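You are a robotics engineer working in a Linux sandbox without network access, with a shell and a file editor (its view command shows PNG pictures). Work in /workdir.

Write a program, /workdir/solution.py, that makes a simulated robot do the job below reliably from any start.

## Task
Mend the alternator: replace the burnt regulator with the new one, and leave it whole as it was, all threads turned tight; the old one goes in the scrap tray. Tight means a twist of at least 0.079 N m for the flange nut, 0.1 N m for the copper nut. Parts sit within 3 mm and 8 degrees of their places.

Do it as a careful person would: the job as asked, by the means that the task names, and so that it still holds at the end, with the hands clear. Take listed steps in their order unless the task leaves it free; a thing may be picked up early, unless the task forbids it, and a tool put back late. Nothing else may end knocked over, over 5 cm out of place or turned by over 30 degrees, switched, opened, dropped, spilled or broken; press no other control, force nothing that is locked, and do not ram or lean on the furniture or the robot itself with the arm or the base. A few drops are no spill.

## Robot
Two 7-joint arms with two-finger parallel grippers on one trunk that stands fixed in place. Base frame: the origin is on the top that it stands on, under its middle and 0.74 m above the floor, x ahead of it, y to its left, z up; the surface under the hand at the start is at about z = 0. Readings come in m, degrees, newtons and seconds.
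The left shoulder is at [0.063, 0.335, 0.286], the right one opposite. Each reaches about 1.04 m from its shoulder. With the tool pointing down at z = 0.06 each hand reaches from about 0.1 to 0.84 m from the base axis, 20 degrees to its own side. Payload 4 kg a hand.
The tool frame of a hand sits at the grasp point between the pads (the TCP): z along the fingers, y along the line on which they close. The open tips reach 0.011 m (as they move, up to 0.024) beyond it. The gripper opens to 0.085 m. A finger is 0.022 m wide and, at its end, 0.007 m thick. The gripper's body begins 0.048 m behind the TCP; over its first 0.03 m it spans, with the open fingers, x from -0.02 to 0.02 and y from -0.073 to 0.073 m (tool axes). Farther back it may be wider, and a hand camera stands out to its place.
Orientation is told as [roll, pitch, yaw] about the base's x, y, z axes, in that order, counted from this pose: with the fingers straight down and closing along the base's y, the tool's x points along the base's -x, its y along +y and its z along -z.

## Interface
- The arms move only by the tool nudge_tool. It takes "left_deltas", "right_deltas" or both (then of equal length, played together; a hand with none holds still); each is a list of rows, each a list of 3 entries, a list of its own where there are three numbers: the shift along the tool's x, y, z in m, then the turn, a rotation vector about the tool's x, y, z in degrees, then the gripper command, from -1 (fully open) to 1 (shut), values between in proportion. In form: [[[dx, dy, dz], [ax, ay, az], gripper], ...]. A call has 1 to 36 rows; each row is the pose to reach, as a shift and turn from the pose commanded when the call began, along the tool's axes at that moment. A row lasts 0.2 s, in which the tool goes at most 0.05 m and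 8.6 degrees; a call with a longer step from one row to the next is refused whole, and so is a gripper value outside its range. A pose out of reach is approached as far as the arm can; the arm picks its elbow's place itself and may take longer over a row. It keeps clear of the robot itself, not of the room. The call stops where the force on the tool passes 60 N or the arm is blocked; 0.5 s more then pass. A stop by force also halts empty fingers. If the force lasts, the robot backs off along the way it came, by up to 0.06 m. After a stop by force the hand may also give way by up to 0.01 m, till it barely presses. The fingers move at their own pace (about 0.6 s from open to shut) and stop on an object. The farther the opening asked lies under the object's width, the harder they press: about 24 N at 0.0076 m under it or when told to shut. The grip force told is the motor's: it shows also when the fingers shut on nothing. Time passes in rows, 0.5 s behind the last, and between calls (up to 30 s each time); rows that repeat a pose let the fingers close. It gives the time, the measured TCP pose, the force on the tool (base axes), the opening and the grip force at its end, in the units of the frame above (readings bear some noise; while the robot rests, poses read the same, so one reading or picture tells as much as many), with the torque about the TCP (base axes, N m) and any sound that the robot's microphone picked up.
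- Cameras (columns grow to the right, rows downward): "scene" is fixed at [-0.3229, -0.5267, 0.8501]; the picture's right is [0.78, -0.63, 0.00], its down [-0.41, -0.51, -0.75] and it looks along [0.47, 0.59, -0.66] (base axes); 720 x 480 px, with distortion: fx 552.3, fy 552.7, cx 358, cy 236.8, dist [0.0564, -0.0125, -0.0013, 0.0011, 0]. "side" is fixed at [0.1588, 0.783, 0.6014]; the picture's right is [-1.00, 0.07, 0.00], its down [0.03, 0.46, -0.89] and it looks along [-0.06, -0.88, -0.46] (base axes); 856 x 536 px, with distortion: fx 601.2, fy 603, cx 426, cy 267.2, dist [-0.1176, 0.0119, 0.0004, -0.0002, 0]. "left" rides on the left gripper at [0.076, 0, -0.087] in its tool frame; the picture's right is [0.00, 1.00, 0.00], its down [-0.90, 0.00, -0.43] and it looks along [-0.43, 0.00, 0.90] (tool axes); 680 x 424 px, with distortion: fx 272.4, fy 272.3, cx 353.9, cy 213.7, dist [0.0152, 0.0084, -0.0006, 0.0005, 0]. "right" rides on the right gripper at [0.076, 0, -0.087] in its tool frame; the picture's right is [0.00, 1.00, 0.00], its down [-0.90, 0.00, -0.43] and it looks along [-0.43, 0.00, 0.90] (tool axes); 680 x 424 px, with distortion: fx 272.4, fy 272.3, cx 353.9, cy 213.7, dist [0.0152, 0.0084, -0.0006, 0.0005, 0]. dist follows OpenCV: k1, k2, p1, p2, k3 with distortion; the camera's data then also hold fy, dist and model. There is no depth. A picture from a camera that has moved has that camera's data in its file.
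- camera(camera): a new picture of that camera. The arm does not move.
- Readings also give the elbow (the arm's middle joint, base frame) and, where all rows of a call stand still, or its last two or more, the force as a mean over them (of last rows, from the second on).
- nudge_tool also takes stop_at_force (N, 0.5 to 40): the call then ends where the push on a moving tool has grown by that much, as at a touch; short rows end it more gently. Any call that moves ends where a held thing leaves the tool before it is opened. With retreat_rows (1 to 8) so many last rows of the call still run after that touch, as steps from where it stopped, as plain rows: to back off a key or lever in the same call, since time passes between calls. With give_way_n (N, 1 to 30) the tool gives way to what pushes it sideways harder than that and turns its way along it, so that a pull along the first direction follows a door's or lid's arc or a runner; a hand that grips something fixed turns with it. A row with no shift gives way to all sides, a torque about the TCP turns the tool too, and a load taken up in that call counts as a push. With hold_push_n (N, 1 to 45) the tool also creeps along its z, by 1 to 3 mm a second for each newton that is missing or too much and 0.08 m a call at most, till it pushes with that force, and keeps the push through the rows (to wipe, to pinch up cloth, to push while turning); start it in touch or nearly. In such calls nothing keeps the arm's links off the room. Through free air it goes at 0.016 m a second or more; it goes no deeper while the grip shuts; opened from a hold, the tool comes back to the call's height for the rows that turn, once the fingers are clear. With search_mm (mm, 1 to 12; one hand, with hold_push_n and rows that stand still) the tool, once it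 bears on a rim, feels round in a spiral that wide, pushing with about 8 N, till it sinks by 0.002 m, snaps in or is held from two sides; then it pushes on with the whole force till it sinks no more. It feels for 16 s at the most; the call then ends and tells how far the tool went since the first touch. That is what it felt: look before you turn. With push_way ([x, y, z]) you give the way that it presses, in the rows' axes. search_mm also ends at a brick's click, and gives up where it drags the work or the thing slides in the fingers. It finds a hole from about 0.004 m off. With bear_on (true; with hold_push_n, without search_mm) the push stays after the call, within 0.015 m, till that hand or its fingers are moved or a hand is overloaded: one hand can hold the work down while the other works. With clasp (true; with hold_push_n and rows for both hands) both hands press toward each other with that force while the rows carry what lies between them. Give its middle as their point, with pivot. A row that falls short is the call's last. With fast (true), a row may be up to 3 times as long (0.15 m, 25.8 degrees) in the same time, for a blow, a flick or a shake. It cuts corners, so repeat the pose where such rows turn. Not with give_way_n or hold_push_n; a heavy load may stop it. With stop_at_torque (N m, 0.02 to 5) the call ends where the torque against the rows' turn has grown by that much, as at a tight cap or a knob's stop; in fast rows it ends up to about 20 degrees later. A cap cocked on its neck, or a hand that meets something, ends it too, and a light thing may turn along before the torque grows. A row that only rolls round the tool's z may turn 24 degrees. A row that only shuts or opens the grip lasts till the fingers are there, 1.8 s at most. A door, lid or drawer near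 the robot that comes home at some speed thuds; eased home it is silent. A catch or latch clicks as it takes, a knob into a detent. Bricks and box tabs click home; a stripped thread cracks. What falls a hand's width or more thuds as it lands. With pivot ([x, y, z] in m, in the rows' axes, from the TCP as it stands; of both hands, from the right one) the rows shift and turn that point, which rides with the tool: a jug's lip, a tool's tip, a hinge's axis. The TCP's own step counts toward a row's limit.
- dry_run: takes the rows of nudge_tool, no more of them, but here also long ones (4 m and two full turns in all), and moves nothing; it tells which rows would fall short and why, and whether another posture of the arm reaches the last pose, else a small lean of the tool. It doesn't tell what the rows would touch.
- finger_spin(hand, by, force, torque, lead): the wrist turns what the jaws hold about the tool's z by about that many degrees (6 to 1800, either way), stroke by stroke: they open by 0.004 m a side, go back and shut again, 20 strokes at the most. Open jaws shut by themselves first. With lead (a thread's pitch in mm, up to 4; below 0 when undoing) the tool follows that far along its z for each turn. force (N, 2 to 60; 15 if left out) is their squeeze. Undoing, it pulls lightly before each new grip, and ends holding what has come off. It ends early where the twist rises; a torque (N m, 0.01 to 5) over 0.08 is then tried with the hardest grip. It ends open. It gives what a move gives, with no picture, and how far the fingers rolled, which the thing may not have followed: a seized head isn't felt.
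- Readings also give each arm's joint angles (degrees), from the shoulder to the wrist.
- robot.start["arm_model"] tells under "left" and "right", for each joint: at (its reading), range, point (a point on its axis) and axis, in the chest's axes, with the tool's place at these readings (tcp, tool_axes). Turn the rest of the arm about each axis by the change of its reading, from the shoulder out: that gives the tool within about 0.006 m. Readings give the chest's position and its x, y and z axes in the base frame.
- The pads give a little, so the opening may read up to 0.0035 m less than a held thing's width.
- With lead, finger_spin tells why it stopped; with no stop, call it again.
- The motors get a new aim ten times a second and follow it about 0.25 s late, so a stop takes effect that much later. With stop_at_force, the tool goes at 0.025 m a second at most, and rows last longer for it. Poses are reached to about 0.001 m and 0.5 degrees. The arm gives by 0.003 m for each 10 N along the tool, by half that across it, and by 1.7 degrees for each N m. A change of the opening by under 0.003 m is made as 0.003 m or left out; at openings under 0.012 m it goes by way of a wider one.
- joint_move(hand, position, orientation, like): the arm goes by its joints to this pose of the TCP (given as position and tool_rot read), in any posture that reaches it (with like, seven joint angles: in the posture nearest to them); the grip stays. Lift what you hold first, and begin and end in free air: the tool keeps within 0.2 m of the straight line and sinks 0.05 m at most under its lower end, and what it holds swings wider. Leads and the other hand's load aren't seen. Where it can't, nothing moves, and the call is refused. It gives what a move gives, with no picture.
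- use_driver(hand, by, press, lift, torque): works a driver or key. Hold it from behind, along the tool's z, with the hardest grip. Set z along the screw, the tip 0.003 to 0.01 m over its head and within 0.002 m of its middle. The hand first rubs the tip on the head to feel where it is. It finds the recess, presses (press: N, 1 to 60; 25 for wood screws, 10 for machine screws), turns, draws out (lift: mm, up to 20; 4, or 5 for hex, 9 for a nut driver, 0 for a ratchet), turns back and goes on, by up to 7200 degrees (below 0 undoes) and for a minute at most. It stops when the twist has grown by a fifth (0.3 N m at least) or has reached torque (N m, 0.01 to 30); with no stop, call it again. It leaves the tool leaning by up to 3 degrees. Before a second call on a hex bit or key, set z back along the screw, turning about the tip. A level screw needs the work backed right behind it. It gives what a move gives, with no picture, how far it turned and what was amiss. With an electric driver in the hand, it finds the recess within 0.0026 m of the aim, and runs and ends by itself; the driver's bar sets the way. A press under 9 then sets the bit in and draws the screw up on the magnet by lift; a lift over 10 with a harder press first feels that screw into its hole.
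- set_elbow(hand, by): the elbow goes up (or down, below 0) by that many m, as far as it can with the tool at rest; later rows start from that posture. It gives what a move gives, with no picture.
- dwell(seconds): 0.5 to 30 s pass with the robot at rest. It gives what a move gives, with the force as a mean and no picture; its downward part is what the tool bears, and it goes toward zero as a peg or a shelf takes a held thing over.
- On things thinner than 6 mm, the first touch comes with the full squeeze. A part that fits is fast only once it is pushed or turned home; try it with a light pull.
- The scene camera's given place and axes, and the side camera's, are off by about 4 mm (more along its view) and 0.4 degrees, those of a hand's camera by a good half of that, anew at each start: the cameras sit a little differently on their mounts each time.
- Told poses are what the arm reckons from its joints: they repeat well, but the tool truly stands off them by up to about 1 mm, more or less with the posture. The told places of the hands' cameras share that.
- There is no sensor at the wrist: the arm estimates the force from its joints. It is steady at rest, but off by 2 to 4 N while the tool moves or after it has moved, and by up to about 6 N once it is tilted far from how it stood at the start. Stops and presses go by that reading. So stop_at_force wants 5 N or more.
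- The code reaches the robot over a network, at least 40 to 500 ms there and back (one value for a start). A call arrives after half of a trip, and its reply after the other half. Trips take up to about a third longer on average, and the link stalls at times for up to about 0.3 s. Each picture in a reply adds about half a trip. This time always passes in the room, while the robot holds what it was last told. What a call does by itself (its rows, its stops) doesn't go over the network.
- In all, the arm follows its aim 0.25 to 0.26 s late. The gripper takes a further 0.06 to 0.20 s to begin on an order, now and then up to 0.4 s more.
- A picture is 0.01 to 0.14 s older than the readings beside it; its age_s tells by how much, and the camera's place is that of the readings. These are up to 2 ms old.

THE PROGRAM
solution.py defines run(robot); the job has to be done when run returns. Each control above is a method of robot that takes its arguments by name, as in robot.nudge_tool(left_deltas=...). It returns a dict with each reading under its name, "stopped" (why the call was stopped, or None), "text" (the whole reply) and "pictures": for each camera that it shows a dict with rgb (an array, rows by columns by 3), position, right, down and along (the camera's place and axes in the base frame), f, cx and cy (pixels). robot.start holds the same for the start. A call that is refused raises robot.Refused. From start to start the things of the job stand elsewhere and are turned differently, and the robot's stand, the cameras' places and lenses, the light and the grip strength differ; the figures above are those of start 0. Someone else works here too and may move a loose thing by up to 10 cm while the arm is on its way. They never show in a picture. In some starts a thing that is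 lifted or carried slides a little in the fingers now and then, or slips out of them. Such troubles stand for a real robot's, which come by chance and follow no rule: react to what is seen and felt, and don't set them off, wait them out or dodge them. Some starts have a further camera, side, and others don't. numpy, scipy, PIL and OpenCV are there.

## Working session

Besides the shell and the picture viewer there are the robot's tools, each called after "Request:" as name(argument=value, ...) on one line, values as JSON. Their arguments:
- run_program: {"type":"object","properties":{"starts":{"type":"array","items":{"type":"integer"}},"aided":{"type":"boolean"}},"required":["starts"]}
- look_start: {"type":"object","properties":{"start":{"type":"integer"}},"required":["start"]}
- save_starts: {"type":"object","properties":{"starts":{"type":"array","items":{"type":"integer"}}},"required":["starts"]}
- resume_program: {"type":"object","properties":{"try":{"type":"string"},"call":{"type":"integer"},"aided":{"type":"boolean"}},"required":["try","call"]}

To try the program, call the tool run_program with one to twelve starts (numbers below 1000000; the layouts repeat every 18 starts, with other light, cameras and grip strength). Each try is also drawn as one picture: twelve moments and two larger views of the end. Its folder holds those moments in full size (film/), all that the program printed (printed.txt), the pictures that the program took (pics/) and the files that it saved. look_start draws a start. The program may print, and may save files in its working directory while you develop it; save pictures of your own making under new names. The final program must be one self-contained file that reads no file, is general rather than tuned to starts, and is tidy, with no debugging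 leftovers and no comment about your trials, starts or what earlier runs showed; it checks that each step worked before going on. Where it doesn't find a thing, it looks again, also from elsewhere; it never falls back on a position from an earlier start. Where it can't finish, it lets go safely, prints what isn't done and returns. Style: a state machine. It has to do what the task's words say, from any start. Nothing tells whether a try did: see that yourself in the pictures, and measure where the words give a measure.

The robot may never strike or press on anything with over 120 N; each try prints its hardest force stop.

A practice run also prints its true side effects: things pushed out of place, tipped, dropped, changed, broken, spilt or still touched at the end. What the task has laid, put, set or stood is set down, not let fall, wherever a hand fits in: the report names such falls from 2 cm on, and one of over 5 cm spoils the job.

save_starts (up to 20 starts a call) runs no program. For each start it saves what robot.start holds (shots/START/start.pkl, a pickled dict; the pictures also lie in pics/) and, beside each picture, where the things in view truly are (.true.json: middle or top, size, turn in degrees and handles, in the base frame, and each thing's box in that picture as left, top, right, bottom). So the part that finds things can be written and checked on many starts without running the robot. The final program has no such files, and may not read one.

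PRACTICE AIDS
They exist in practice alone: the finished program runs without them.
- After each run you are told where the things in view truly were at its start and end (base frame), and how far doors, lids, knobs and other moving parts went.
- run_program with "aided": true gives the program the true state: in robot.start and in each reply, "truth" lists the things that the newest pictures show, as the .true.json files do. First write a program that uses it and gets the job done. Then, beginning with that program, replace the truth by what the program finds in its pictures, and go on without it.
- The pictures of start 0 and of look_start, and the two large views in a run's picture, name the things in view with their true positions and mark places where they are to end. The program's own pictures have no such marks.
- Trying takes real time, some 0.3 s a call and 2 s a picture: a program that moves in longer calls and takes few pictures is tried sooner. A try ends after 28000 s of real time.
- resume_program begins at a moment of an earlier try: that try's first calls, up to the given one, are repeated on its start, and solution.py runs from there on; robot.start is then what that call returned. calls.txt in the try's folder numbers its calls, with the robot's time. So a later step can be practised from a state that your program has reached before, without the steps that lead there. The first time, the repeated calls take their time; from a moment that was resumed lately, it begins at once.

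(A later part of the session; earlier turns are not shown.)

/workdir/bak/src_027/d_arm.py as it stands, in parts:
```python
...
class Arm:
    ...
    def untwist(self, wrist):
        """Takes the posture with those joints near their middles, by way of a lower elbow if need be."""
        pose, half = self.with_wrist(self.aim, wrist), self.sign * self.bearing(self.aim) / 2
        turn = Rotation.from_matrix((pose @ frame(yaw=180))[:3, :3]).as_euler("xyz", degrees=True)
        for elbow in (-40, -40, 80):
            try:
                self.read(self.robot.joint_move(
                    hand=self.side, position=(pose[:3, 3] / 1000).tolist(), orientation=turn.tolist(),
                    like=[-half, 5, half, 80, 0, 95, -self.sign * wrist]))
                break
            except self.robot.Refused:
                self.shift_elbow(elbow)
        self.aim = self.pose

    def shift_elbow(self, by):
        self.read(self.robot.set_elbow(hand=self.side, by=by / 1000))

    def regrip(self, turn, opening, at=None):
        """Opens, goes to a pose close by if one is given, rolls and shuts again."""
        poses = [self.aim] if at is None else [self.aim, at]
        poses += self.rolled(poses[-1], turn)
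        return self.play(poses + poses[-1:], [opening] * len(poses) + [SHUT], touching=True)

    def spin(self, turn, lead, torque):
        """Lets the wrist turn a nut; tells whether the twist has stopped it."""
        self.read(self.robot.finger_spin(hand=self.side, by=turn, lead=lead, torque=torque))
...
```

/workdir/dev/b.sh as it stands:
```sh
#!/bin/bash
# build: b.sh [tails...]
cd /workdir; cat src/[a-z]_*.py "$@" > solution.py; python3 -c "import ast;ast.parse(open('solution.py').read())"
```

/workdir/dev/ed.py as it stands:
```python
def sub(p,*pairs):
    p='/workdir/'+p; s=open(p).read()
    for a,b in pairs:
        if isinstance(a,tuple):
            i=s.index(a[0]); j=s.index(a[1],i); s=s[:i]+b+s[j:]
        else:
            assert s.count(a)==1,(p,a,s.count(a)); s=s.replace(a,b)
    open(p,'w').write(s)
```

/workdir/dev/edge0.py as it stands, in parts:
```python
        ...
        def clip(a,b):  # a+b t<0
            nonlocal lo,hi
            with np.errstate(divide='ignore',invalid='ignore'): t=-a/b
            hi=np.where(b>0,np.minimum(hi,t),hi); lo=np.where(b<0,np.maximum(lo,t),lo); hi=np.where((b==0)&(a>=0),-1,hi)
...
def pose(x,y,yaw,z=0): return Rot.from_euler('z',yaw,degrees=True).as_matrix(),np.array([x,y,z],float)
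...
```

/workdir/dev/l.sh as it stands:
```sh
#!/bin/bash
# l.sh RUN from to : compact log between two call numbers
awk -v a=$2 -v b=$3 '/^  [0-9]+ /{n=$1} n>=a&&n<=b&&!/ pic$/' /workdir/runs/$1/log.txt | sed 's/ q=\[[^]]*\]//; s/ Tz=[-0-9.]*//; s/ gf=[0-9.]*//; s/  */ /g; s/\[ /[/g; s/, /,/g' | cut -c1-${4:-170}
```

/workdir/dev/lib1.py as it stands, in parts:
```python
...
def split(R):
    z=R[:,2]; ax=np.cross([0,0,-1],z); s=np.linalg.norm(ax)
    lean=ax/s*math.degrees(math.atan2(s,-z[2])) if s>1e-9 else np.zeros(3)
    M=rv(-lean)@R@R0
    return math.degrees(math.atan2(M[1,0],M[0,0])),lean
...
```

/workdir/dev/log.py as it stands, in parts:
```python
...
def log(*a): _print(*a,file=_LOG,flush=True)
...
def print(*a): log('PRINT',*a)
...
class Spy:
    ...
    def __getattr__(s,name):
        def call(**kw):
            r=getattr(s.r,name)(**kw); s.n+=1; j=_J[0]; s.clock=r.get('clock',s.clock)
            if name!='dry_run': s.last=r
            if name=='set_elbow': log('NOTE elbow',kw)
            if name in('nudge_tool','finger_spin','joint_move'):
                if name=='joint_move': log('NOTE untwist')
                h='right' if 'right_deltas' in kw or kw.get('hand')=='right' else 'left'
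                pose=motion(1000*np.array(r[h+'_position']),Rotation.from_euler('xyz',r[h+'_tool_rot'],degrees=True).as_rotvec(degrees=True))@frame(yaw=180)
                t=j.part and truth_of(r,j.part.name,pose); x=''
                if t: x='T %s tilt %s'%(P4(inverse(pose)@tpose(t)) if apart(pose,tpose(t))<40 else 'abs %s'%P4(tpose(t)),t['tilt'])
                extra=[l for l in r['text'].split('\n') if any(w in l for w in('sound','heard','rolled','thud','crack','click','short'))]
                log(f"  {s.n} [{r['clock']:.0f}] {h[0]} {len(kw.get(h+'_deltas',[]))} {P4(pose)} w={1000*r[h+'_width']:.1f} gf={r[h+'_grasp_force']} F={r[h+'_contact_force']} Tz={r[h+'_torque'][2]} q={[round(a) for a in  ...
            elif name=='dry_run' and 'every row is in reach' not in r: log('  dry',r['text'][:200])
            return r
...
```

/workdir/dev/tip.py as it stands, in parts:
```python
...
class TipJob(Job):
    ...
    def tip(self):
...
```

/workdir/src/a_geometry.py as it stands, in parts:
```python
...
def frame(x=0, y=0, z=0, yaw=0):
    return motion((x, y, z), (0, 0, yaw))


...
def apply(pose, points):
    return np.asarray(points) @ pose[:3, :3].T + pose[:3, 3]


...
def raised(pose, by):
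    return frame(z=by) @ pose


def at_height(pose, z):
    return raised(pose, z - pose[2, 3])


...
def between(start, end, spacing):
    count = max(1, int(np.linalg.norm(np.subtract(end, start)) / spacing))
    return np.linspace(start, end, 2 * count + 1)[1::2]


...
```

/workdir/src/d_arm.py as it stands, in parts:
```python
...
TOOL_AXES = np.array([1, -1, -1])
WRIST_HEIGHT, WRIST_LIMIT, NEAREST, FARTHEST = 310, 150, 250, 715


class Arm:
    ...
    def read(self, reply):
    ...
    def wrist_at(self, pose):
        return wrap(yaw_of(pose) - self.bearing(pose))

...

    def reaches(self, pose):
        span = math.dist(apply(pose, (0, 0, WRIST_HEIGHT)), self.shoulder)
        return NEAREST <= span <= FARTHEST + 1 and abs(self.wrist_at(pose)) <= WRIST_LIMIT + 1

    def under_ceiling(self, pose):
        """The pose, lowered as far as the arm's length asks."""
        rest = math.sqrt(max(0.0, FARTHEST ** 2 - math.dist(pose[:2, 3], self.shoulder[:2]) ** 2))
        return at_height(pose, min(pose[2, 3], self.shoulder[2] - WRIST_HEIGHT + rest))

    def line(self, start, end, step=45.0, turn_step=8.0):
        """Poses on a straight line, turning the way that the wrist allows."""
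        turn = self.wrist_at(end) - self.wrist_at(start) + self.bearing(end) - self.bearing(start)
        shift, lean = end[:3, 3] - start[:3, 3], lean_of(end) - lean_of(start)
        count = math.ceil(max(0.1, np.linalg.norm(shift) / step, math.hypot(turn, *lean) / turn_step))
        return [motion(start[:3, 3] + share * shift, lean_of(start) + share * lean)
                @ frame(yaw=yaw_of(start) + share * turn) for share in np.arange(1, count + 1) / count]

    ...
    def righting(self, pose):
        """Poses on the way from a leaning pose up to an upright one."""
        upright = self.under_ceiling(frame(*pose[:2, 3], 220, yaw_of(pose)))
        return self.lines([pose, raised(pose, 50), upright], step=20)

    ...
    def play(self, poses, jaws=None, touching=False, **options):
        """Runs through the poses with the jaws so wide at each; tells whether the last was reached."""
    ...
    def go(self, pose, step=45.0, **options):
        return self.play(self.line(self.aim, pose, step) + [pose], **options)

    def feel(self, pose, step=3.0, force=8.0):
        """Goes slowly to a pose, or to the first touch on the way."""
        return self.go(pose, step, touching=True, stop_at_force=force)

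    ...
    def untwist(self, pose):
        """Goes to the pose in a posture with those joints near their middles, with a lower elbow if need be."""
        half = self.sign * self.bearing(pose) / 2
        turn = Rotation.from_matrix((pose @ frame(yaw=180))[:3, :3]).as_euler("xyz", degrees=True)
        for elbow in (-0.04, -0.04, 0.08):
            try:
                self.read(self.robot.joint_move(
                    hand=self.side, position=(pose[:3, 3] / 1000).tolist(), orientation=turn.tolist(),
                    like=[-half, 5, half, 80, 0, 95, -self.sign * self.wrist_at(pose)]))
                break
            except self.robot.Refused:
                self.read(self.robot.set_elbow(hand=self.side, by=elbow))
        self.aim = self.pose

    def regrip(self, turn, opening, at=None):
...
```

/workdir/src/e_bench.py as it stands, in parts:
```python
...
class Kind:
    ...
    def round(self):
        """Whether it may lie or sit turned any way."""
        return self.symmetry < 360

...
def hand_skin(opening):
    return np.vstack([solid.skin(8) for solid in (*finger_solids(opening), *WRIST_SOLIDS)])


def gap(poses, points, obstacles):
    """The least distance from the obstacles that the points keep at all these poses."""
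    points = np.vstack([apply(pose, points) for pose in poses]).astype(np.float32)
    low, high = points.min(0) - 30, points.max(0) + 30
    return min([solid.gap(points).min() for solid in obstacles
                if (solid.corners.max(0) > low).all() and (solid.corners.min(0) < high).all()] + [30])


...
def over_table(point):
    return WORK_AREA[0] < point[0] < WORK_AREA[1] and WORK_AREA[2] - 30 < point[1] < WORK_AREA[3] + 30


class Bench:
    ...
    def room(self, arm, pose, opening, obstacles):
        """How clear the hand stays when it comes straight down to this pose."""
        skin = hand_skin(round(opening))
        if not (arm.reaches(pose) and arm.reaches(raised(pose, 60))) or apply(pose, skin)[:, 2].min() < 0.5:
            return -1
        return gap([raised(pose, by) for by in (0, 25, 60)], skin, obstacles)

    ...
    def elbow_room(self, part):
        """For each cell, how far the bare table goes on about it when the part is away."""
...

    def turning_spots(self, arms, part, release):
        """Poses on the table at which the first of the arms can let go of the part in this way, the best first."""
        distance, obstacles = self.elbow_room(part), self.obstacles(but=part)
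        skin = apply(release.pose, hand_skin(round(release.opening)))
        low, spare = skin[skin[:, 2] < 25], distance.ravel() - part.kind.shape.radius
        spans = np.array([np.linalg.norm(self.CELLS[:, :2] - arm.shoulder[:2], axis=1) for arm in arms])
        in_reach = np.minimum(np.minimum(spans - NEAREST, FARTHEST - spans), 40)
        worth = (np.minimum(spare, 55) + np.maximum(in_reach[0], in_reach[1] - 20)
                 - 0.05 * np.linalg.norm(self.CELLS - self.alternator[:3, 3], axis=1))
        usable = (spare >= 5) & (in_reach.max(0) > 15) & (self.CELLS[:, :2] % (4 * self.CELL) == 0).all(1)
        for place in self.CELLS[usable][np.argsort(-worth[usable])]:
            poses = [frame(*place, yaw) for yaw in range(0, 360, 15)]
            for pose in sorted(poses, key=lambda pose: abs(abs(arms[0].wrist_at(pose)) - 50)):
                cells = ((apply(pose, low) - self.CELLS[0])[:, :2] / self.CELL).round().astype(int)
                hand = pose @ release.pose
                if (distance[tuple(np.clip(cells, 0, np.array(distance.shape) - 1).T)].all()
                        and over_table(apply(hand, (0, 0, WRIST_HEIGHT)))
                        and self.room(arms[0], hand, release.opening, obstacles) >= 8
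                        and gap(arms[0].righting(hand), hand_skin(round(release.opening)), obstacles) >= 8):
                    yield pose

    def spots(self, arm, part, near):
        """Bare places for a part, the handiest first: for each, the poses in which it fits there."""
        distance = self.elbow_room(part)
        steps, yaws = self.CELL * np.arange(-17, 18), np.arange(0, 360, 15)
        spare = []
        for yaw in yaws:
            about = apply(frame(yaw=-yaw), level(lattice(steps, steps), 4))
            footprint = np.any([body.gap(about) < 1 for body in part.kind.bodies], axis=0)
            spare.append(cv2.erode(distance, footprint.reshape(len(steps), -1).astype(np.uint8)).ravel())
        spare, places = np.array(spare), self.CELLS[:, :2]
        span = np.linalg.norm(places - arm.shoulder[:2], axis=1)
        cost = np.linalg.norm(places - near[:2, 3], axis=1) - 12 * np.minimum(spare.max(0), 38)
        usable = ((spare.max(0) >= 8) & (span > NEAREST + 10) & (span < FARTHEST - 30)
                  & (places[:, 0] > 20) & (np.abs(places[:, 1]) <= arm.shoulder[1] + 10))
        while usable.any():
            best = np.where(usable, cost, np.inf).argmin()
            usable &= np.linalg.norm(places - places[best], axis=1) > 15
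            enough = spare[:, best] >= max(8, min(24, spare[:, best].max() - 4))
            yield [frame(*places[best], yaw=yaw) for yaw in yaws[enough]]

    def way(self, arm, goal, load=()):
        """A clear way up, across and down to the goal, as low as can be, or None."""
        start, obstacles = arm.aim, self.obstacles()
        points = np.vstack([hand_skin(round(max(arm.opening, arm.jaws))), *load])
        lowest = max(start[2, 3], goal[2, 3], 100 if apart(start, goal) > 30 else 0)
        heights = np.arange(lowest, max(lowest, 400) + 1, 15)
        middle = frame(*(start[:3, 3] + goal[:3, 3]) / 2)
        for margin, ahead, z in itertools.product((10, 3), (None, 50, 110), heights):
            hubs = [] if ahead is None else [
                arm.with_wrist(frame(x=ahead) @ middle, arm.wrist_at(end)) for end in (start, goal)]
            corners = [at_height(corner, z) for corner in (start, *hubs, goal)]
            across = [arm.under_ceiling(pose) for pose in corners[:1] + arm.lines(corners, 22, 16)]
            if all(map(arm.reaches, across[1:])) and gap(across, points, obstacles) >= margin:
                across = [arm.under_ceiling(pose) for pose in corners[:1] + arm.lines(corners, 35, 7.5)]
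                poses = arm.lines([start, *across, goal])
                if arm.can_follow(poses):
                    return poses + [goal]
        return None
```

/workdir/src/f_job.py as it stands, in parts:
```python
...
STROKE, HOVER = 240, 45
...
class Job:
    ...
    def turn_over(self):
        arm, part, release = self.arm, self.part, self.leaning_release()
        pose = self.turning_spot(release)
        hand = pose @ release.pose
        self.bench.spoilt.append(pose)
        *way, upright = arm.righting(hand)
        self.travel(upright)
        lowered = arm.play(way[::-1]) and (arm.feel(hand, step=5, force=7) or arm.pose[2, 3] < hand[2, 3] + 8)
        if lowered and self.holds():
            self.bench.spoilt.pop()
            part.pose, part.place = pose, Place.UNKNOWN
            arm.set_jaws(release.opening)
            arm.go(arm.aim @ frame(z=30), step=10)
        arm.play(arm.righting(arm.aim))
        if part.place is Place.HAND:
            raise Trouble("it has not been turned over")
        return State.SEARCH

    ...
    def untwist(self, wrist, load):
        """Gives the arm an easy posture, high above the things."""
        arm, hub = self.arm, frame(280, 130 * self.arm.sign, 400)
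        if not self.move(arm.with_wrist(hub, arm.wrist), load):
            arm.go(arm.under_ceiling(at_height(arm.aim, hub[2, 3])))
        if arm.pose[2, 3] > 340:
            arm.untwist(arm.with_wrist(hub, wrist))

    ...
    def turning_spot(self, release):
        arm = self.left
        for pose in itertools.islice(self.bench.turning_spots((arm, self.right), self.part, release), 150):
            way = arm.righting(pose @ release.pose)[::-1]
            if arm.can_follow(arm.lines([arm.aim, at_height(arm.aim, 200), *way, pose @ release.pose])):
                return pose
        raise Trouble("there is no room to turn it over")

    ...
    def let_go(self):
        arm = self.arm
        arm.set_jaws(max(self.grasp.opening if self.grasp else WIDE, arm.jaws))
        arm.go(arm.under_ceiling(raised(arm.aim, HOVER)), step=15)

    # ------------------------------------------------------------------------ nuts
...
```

```bash
cd /workdir && dev/l.sh 028_start13 940 1135 150 | grep -vE 'rests|sight' | awk '/dry/{d++; if(d>1) next} !/dry/{d=0} 1' | sed 's/ w=[0-9.]* F=[^]]*\]//' | head -90
```

```text
 941 [1755] r 36 [311.2 -356.9 79.6 -130.9] 
STATE PICK_UP slip ring guard 90 call 942 t 1755 cpu 454
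 944 [1763] r 17 [301.2 -374. 75.8 -36.1] 
 947 [1765] r 4 [301.5 -374.3 60.4 -36.6] 
 948 [1767] r 7 [301.7 -374.4 31. -36.6] 
 949 [1768] r 1 [301.7 -374.3 31. -36.6] 
 950 [1769] r 5 [301.7 -374.2 50.8 -36.6] 
STATE PUT_ASIDE slip ring guard 90 call 950 t 1769 cpu 454
 952 [1773] r 15 [337.5 0.6 65.8 -75. ] 
 953 [1776] r 9 [337.7 0.4 31. -74.9] 
 954 [1777] r 1 [337.5 0.5 29.7 -74.9] 
 955 [1778] r 5 [337.7 0.6 75.4 -74.8] 
STATE PICK_UP slip ring guard 90 call 956 t 1778 cpu 455
 958 [1784] r 25 [299.3 -519.3 421.1 -3.3] 
 dry left hand would fall short: row 15,16,17 (row 15: joint 6 at its end (1 is at the shoulder); short by 0.021 m and 3.0 degrees; another posture of
 966 [1789] l 15 [280. 130. 399.5 -77. ] 
NOTE untwist
 967 [1790] l 0 [279.8 130. 399.4 -66.7] 
 dry left hand would fall short: row 6 (row 6: joint 6 at its end (1 is at the shoulder); short by 0.018 m and 3.0 degrees; another posture of the arm
PRINT slip ring guard there is no clear way for the arm
NOTE LOOSE []
STATE BACK_OFF slip ring guard 90 call 973 t 1790 cpu 455
 974 [1791] l 1 [279.7 129.9 399.4 -66.8] 
 975 [1793] l 4 [280. 130. 445. -66.8] 
STATE SEARCH slip ring guard 90 call 975 t 1793 cpu 455
 977 [1795] l 10 [291.2 58. 220.9 -49.6] 
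 980 [1797] l 6 [322.7 -34.2 220. -54.1] 
 983 [1799] l 7 [379.2 76.8 220.2 -38.5] 
 986 [1802] l 8 [259.5 149.1 219.6 -42.5] 
 989 [1804] l 7 [208.4 39.9 220.3 -62.6] 
 places [[335.0,7.0,0.0],[243.0,-93.0,4.0],[345.0,9.0,0.0],[323.0,103.0,0.0],[335.0,101.0,0.0],[291.0,83.0,0.0]] true []
 992 [1837] l 11 [350.4 -12. 80.2 -49.5] 
 995 [1841] l 14 [355.4 19. 79.8 30.5] 
 998 [1849] l 25 [350.3 25.8 80.2 -129.5] 
STATE PICK_UP slip ring guard 90 call 999 t 1849 cpu 590
 1001 [1856] l 11 [337.5 -0.1 75.6 -75.8] 
 1004 [1857] l 4 [336.6 -1.2 60.6 -75.3] 
 1005 [1859] l 8 [337.2 0. 29.9 -75.3] 
 1006 [1860] l 1 [337.1 0. 30.1 -75.2] 
 1007 [1862] l 6 [337.2 -0.6 50.4 -75.2] 
STATE TURN_OVER slip ring guard 90 call 1007 t 1862 cpu 590
 1010 [1868] l 25 [-16. -142.7 219.1 150.1] 
 1011 [1871] l 10 [-15.6 -144.6 40.6 149.6] 
 1012 [1873] l 5 [-8.7 -150.5 33.8 149.6] stopped in row 5 (left hand): the arm was blocked (upper arm on something outside);
 1013 [1876] l 11 [-8.4 -150.3 219.5 149.8] 
PRINT slip ring guard it has not been turned over
NOTE HAND []
STATE BACK_OFF slip ring guard 90 call 1013 t 1876 cpu 591
STATE PUT_ASIDE slip ring guard 90 call 1013 t 1876 cpu 591
 1015 [1881] l 25 [337.4 1.1 63.7 -75.3] 
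 1016 [1884] l 9 [337.2 1.5 30.2 -75.3] stopped in row 9 (left hand): the force on the tool changed by as much as was asked; t
 1017 [1885] l 1 [337.2 1.5 30.1 -75.3] 
 1018 [1886] l 4 [337.5 1.4 74.9 -75.3] 
STATE PICK_UP slip ring guard 90 call 1019 t 1886 cpu 591
 1021 [1888] l 4 [336.2 1.4 75.8 -75.3] 
 1024 [1889] l 4 [336.4 0.9 60. -75.8] 
 1025 [1891] l 7 [336.4 1.6 30.4 -75.8] 
 1026 [1892] l 1 [336.4 1.6 30.5 -75.8] 
 1027 [1894] l 6 [336.9 1.7 50.7 -75.8] 
STATE TURN_OVER slip ring guard 90 call 1027 t 1894 cpu 591
 1030 [1899] l 15 [208.3 -351.6 131.5 -74.9] 
 1031 [1903] l 11 [208.7 -351.8 38. -75.3] 
 1032 [1905] l 5 [207.9 -352.3 21.7 -75.3] 
 1033 [1906] l 1 [207.8 -352.2 21.7 -74.8] 
 1034 [1907] l 4 [200.9 -325.7 35.1 -74.8] 
 1035 [1911] l 12 [200.9 -326.3 220.6 -74.8] 
STATE SEARCH slip ring guard 90 call 1035 t 1911 cpu 592
 1037 [1914] l 12 [256.8 -308.2 219.6 -138. ] 
 1040 [1918] l 13 [281.7 -264.1 219.8 -69.5] 
 1043 [1920] l 7 [168.7 -190.9 220.3 -78.1] 
 places [[215.0,-369.0,0.0],[435.0,-263.0,0.0],[421.0,-265.0,0.0],[145.0,-117.0,0.0],[249.0,-257.0,0.0],[379.0,-67.0,0.0]] true []
 1046 [1952] l 10 [209.2 -345.8 78.5 -77.7] 
STATE PICK_UP slip ring guard 0.0 call 1047 t 1952 cpu 655
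 1049 [1956] l 6 [213.9 -366.5 83.4 -86.3] 
 1051 [1958] l 3 [213.7 -365.1 32.7 -86.2] 
PRINT slip ring guard there is no clear way for the arm
NOTE LOOSE []
STATE BACK_OFF slip ring guard 0.0 call 1051 t 1958 cpu 656
 1052 [1959] l 1 [213.7 -365.3 32.7 -86.2] 
 1053 [1960] l 2 [213.6 -365.6 37.4 -86.2] 
STATE SEARCH slip ring guard 0.0 call 1053 t 1960 cpu 656
 1055 [1962] l 11 [192.4 -271.4 330. -77.6] 
 1058 [1965] l 7 [281. -263.1 219.3 -69.9] 
 1061 [1967] l 7 [158.8 -212.8 220.5 -79.5] 
 places [[215.0,-369.0,0.0],[259.0,-51.0,0.0],[209.0,-173.0,0.0],[415.0,-261.0,0.0],[375.0,-83.0,0.0],[115.0,-163.0,0.0]] true []
 1064 [2000] l 12 [209.4 -345.1 80. -77.7] 
 1067 [2006] l 20 [233.1 -353.6 80.1 42.4] 
STATE PICK_UP slip ring guard 0.0 call 1068 t 2006 cpu 729
 1070 [2014] l 22 [279.8 130.1 400. 75.6] 
NOTE untwist
```

```bash
cd /workdir && cat > dev/sag.py <<'E'
import sys,re,glob,math,numpy as np
for f in sorted(glob.glob('/workdir/runs/%s_*/log.txt'%sys.argv[1])):
    S=[]
    for l in open(f):
        m=re.match(r'\s+(\d+) \[\d+\] (\w) \d+ \[([^]]*)\].*q=\[([^]]*)\]',l)
        if not m: continue
        x,y,z,_=map(float,m[3].split()); q=list(map(float,m[4].split(','))); sh=330 if m[2]=='l' else -330
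        span=math.hypot(x-60,y-sh); up=z+310-286; d=min(math.hypot(span,up),734)
        el=math.atan2(up,span)+math.acos((d*d+421**2-314**2)/(2*d*421))
        top=286+421*math.sin(el); ez=286+421*math.cos(math.radians(q[1]))
        S.append((top-ez,ez,int(m[1]),q))
    S.sort(key=lambda s:-s[0]); print(f.split('/')[3],'median %.0f'%np.median([s[0] for s in S]),'max %.0f z=%.0f call %d %s'%S[0],'min z %.0f'%min(s[1] for s in S))
E
python3 dev/sag.py 024
```

```text
024_start10 median 19 max 287 z=416 call 607 [-34.0, -72.0, -58.0, 140.0, -54.0, 94.0, -31.0] min z 416
024_start15 median 0 max 255 z=450 call 113 [14.0, 67.0, -116.0, 125.0, 56.0, 96.0, 64.0] min z 450
024_start81 median 1 max 145 z=562 call 342 [-1.0, 49.0, -108.0, 124.0, 46.0, 79.0, 56.0] min z 430
024_start82 median 7 max 228 z=477 call 466 [1.0, 63.0, -125.0, 134.0, 47.0, 93.0, 32.0] min z 423
024_start83 median 18 max 159 z=471 call 317 [-93.0, -64.0, -102.0, 122.0, -72.0, 66.0, -1.0] min z 437
024_start84 median 12 max 309 z=359 call 254 [-68.0, 80.0, -100.0, 131.0, 76.0, 91.0, 39.0] min z 359
024_start85 median 2 max 162 z=545 call 95 [1.0, 52.0, -110.0, 128.0, 49.0, 80.0, 77.0] min z 545
024_start86 median 3 max 249 z=457 call 114 [23.0, 66.0, -118.0, 127.0, 54.0, 95.0, 52.0] min z 457
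024_start87 median 1 max 149 z=557 call 267 [5.0, 50.0, -104.0, 124.0, 49.0, 78.0, 56.0] min z 521
024_start88 median 0 max 168 z=539 call 376 [1.0, 53.0, -111.0, 125.0, 48.0, 83.0, 52.0] min z 490
024_start89 median 16 max 169 z=521 call 272 [22.0, 56.0, -97.0, 109.0, 56.0, 84.0, 60.0] min z 444
024_start90 median 2 max 192 z=515 call 309 [137.0, 57.0, 125.0, 134.0, -43.0, 88.0, 22.0] min z 515
```

```bash
cd /workdir && python3 - <<'E'
import sys; sys.path.insert(0,'dev')
from ed import sub
sub('src/d_arm.py',
('WRIST_HEIGHT, WRIST_LIMIT, NEAREST, FARTHEST = 310, 150, 250, 715\n','UPPER_ARM, FOREARM, WRIST_HEIGHT = 421, 314, 310\nNEAREST, FARTHEST, WRIST_LIMIT, BEND_LIMIT = 250, 715, 150, 115\n'),
(('    def reaches(self, pose):','    def under_ceiling'),'''    def links(self, pose):
        """Where elbow and wrist are for this pose, with the elbow at its highest."""
        wrist = apply(pose, (0, 0, WRIST_HEIGHT))
        span = math.dist(wrist, self.shoulder)
        out = (wrist - self.shoulder) / span
        up, along = (0, 0, 1) - out[2] * out, (span ** 2 + UPPER_ARM ** 2 - FOREARM ** 2) / (2 * span)
        height = math.sqrt(max(0.0, UPPER_ARM ** 2 - along ** 2))
        return self.shoulder + along * out + height * up / np.linalg.norm(up), wrist

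    def reaches(self, pose):
        elbow, wrist = self.links(pose)
        return (NEAREST <= math.dist(wrist, self.shoulder) <= FARTHEST + 1
                and abs(self.wrist_at(pose)) <= WRIST_LIMIT + 1
                and (elbow - wrist) @ pose[:3, 2] >= FOREARM * math.cos(math.radians(BEND_LIMIT)))

'''),
('        for elbow in (-0.04, -0.04, 0.08):','        for elbow in (-40, -40, 80):'),
('''                self.read(self.robot.set_elbow(hand=self.side, by=elbow))
        self.aim = self.pose
''','''                self.shift_elbow(elbow)
        self.aim = self.pose

    def shift_elbow(self, by):
        self.read(self.robot.set_elbow(hand=self.side, by=by / 1000))

    def lean(self, poses):
        """Runs through poses that lean the hand far over, and lifts the elbow again and again."""
        for first in range(0, len(poses), 4):
            self.shift_elbow(200)
            if not self.play(poses[first:first + 4]):
                return False
        return True
'''))
sub('src/e_bench.py',
('arm.reaches(raised(pose, 60)))','arm.reaches(raised(pose, 110)))'),
('''        usable = (spare >= 5) & (in_reach.max(0) > 15) & (self.CELLS[:, :2] % (4 * self.CELL) == 0).all(1)
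''','''        usable = ((spare >= 5) & (in_reach.max(0) > 25) & (self.CELLS[:, 0] > 40)
                  & (self.CELLS[:, :2] % (4 * self.CELL) == 0).all(1))
'''),
('''                hand = pose @ release.pose
                if (distance''','''                hand = pose @ release.pose
                forearm = between(*arms[0].links(hand), 30)
                if (distance'''),
('''                        and over_table(apply(hand, (0, 0, WRIST_HEIGHT)))
''','''                        and over_table(forearm[-1]) and all(solid.gap(forearm).min() > 70 for solid in obstacles)
'''),
('''        heights = np.arange(lowest, max(lowest, 400) + 1, 15)
''','''        heights = [*np.arange(lowest, max(lowest, 400) + 1, 15), *np.arange(100, lowest, 30)]
'''),
('''            corners = [at_height(corner, z) for corner in (start, *hubs, goal)]
''','''            corners = [at_height(corner, max(z, corner[2, 3])) for corner in (start, *hubs, goal)]
'''))
sub('src/f_job.py',
('''            arm.go(arm.under_ceiling(at_height(arm.aim, hub[2, 3])))
''','''            arm.rise(hub[2, 3] - arm.aim[2, 3])
'''),
('''        arm.go(arm.under_ceiling(raised(arm.aim, HOVER)), step=15)
''','''        arm.rise(HOVER, step=15)
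'''),
('lowered = arm.play(way[::-1]) and','lowered = arm.lean(way[::-1]) and'))
sub('src/d_arm.py',
('''    def feel(self, pose''','''    def rise(self, by, step=45.0):
        """Goes straight up by so much, or as far as the arm's length allows."""
        goal = self.under_ceiling(raised(self.aim, by))
        if goal[2, 3] > self.aim[2, 3]:
            self.go(goal, step)

    def feel(self, pose'''))
sub('dev/tip.py',('arm.play(way[::-1])','arm.lean(way[::-1])'))
sub('dev/log.py',("if name=='set_elbow': log('NOTE elbow',kw)","if name=='set_elbow': log('NOTE elbow',kw['by'],r[kw['hand']+'_elbow'],r.get('stopped') or '')"))
E
cat dev/room.py dev/room3.py; grep -n "def under_ceiling" -A5 src/d_arm.py
```

```text
exec(open('/workdir/dev/h.py').read())
import re
class R:
    start=pickle.load(open('shots/0/start.pkl','rb')); Refused=ValueError
    def dry_run(s,**k): return {'every row is in reach':1}
def job_of(run):
    D=pickle.load(open(run+'/pics.pkl','rb')); fs=sorted(f for f in glob.glob(run+'/pics/*.png') if not os.path.basename(f).startswith('000'))
    a=FakeArm(); a.mount=D[0]['mount']; a.mount_error=D[9]['error']
    P=[pic(f,a,d['hand'],d['opening']) for d,f in zip(D[:4],fs)]
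    j=Job(R()); j.arm=j.left; j.use=lambda a:setattr(j,'arm',a); b=j.bench; d=D[9]; b.alternator,b.leaflet=d['alt'],d['leaflet']
    b.wall,j.ws=search(P,WALL_PATTERN,(450,800,-5,5),b.landmarks()); b.tray=d['tray']
    m=re.search(r'^SURVEY \[.*?\] \[.*?\] \[.*?\] \[(.*?)\]',open(run+'/log.txt').read(),re.M); j.new.pose=frame(*map(float,m[1].split())); j.new.place=Place.LOOSE
    b.bare=bare_table(P,b.CELLS,b.landmarks())
    for body in b.lying(): b.bare|=body.gap(b.CELLS)<8
    todo=list(j.layers)
    for d in D:
        if d['state']=='PUT_ASIDE' and todo and d['part']==todo[0].name: p=todo.pop(0); p.pose=d['pose']; p.place=Place.LOOSE
    j.burnt.place=Place.TRAY; j.burnt.pose=raised(b.tray,4); j.P=P
    return j
def draw(j,extra=(),sc=2.2,txt=''):
    b=j.bench; X0,Y0=660,520; H,W=int(760/sc),int(1000/sc); M=np.zeros((H,W,3),np.uint8)
    uv=lambda p:np.c_[(Y0-p[:,1])/sc,(X0-p[:,0])/sc].round().astype(np.int32)
    for u in uv(b.CELLS[b.bare]): cv2.circle(M,tuple(map(int,u)),1,(120,120,120),-1)
    for s in b.obstacles(): cv2.polylines(M,[cv2.convexHull(uv(s.corners))],True,(0,200,255))
    for P in extra: cv2.polylines(M,[cv2.convexHull(uv(P))],True,(0,255,0))
    cv2.putText(M,txt,(3,12),0,.4,(0,255,255)); return M
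if __name__=='__main__':
    ims=[]
    for run in sorted(glob.glob('runs/024_*'))[2:11]:
        j=job_of(run); ims.append(draw(j,txt=run[9:]+' %.2f'%j.ws))
    grid(ims,3)
__name__='x'; exec(open('/workdir/dev/room.py').read())
for run in sorted(glob.glob('runs/024_*')):
    j=job_of(run); b=j.bench; out=[]
    for part,k in((j.new,1),(j.layers[-1],2),(j.layers[0],1)):
        if part is j.layers[0]:
            for q in (j.new,j.cover,j.layers[-1]): q.place=Place.SEAT
        j.part=part; part.kind=kind=part.rests[k]; g=kind.grasps[0]; lean=lean_of(frame(yaw=-yaw_of(g.pose))@g.pose)[1]
        hand=motion(turn=(0,max(lean-kind.tilt,-kind.lean),0)); hand=raised(hand,-min(apply(hand@inverse(g.pose),kind.shape.outline)[:,2].min(),apply(hand,hand_skin(round(g.width)))[:,2].min()-2)); t0=time.time()
        try: q=j.turning_spot(Grasp(hand,g.width,g.width+24,False)); out.append((q[:2,3].tolist(),round(j.left.wrist_at(q@hand)),round(time.time()-t0,1)))
        except Trouble as e: out.append(str(e))
        part.kind=part.rests[0]
    print(run[9:],out)
61:    def under_ceiling(self, pose):
62-        """The pose, lowered as far as the arm's length asks."""
63-        rest = math.sqrt(max(0.0, FARTHEST ** 2 - math.dist(pose[:2, 3], self.shoulder[:2]) ** 2))
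64-        return at_height(pose, min(pose[2, 3], self.shoulder[2] - WRIST_HEIGHT + rest))
65-
66-    def line(self, start, end, step=45.0, turn_step=8.0):
```

```bash
cd /workdir && python3 - <<'E'
import sys; sys.path.insert(0,'dev')
from ed import sub
sub('src/d_arm.py',
(('        rest = math.sqrt(max(0.0, FARTHEST','    def line(self'),'''        wrist = apply(pose, (0, 0, WRIST_HEIGHT)) - self.shoulder
        return raised(pose, min(0.0, math.sqrt(max(0.0, FARTHEST ** 2 - wrist[:2] @ wrist[:2])) - wrist[2]))

'''))
sub('src/e_bench.py',
(('    def turning_spots(','    def spots('),'''    def turning_spots(self, arm, part, release):
        """Poses on the table at which the leaning hand can let go of the part, the best first."""
        distance, obstacles = self.elbow_room(part), self.obstacles(but=part)
        skin, places = hand_skin(round(release.opening)), self.CELLS[:, :2]
        low, spare = skin[apply(release.pose, skin)[:, 2] < 25], distance.ravel() - part.kind.shape.radius
        span = np.linalg.norm(places - arm.shoulder[:2], axis=1)
        in_reach = np.minimum(span - NEAREST, FARTHEST - span)
        worth = (np.minimum(spare, 55) + np.minimum(in_reach, 50)
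                 - 0.05 * np.linalg.norm(places - self.alternator[:2, 3], axis=1))
        usable = (spare >= 5) & (in_reach > 20) & (places[:, 0] > 40) & (places % (4 * self.CELL) == 0).all(1)
        for place in places[usable][np.argsort(-worth[usable])]:
            poses = [frame(*place, yaw=yaw) for yaw in range(0, 360, 15)]
            for pose in sorted(poses, key=lambda pose: abs(abs(arm.wrist_at(pose)) - 50)):
                hand = pose @ release.pose
                cells = ((apply(hand, low)[:, :2] - places[0]) / self.CELL).round().astype(int)
                forearm = between(*arm.links(hand), 30)
                if (distance[tuple(np.clip(cells, 0, np.array(distance.shape) - 1).T)].all()
                        and over_table(forearm[-1]) and all(solid.gap(forearm).min() > 70 for solid in obstacles)
                        and self.room(arm, hand, release.opening, obstacles) >= 8
                        and gap(arm.righting(hand), skin, obstacles) >= 8):
                    yield pose

'''))
sub('src/f_job.py',('self.bench.turning_spots((arm, self.right), self.part, release)','self.bench.turning_spots(arm, self.part, release)'))
E
head -20 dev/h.py | cut -c1-200; python3 dev/room3.py
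```

```text
import json,glob,os,sys,time
for f in sorted(glob.glob('/workdir/src/[a-z]_*.py')): exec(compile(open(f).read(),f,'exec'))
np.set_printoptions(precision=2,suppress=True,linewidth=160)
class FakeArm:
    def __init__(s): s.mount_error=np.eye(4)
def rd(f):
    d=json.load(open(f[:-4]+'.json')); d['rgb']=cv2.imread(f)[:,:,::-1].copy(); return d
def pic(f,arm,hand,opening):
    arm.pose=hand; arm.opening=opening
    if not hasattr(arm,'mount'): arm.mount=inverse(hand)@camera_pose(rd(f))
    p=Picture(rd(f),arm); p.file=f; return p
def handpose(p,rpy): return motion(1000*np.array(p),Rotation.from_euler('xyz',rpy,degrees=True).as_rotvec(degrees=True))@frame(yaw=180)
def oldpics(run,arm):
    import re
    L=[l for l in open(run+'/log.txt') if ' p=[' in l]; fs=sorted(glob.glob(run+'/pics/*_left.png'))[1:]
    out=[]
    for l,f in zip(L,fs):
        m=re.search(r'p=(\[.*?\]).*rot=(\[.*?\]).* w=(\S+)',l); out.append(pic(f,arm,handpose(eval(m[1]),eval(m[2])),1000*float(m[3])))
    return out
def bgr(p,g=0.8): return (np.clip(p.tone*0.8,0,1)**g*255).astype(np.uint8)[...,::-1].copy()
start10 [([320.0, -288.0], 52, 0.2), ([320.0, 464.0], 63, 0.1), ([320.0, 464.0], 63, 0.1)]
start15 [([336.0, -272.0], 50, 0.1), ([320.0, -272.0], 52, 0.1), ([432.0, -48.0], 90, 0.1)]
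start81 ['there is no room to turn it over', ([480.0, -208.0], 52, 0.2), ([480.0, -208.0], 52, 0.2)]
start82 ['there is no room to turn it over', ([320.0, 480.0], 60, 0.1), ([320.0, 480.0], 60, 0.2)]
start83 [([320.0, -256.0], -24, 0.1), ([320.0, -240.0], -40, 0.1), ([320.0, -224.0], -40, 0.1)]
start84 ['there is no room to turn it over', 'there is no room to turn it over', ([464.0, 352.0], 42, 0.2)]
start85 [([240.0, -336.0], 30, 0.2), 'there is no room to turn it over', ([368.0, 384.0], 80, 0.1)]
start86 [([304.0, 448.0], 64, 0.1), ([304.0, 448.0], 64, 0.2), ([256.0, -208.0], 70, 0.1)]
start87 [([336.0, -272.0], 50, 0.1), ([336.0, -256.0], -25, 0.1), ([432.0, -48.0], 90, 0.1)]
start88 [([256.0, -304.0], 43, 0.1), ([288.0, -320.0], 41, 0.2), ([368.0, 384.0], 65, 0.1)]
start89 ['there is no room to turn it over', 'there is no room to turn it over', ([448.0, 352.0], 42, 0.2)]
start90 [([256.0, -336.0], -16, 0.2), ([256.0, -336.0], -16, 0.2), ([368.0, 384.0], 65, 0.1)]
```

```bash
cd /workdir && sed -i 's/solid.gap(forearm).min() > 70/solid.gap(forearm).min() > 60/' src/e_bench.py && python3 dev/room3.py | grep -c "no room"; timeout 500 python3 dev/v12.py 'runs/024_start8[1-5]' 2>&1 | tail -12 | cut -c1-200; dev/b.sh dev/log.py
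```

```text
5
start81 share 0.87 [ 0.4 -0.9] -0.2 old [-0.3 -0.5] felt [-0.3 -0.5] trims [-1.1  0.2 -1.2  0.3  0.   0.3]
start82 share 0.87 [0.1 1.3] -0.0 old [ 0.3 -0.1] felt [ 0.4 -0.1] trims [-1.1 -1.2 -1.3 -2.5  0.2 -1.4  0.4 -1.5 -0.7 -2.3 -0.3 -2.4  0.4 -1.6]
start83 share 0.87 [ 0.7 -0.7] 0.0 old [0.6 0.1] felt [ 0.6 -0. ] trims [-1.4  0.6 -0.1  0.6 -0.4  0.7]
start84 share 0.87 [-0.2 -0.3] -0.1 old [0.3 1. ] felt [0.6 0.8] trims [0.7 0.6 0.8 0.8 1.1 0.7]
start85 share 0.86 [-0.5 -0.7] -0.1 old [-0.   0.1] felt [0.1 0.2] trims [0.3 0.9 0.4 1.  0.1 1. ]
alternator cover 4 mean [1.6 0.3 0.8 0.3 1.6] max [1.9 0.8 1.3 0.4] min [1.58 1.65 1.66]
copper nut 4 mean [0.5 2.2 0.  0.  1.3] max [0.8 3.2 0.  0. ] min [1.02 1.25 1.42]
flange nut 12 mean [1.3 1.2 0.  0.  1.2] max [2.3 4.5 0.  0. ] min [0.58 0.58 0.63]
insulating bush 4 mean [1.2 1.4 0.  0.  1.5] max [2.1 4.3 0.  0. ] min [1.38 1.43 1.55]
new regulator 4 mean [0.9 0.4 1.2 0.3 1.4] max [1.8 0.6 1.5 0.6] min [1.36 1.41 1.43]
slip ring guard 4 mean [1.7 1.1 1.6 0.5 1.5] max [2.1 2.4 2.  0.6] min [1.31 1.5  1.53]
```

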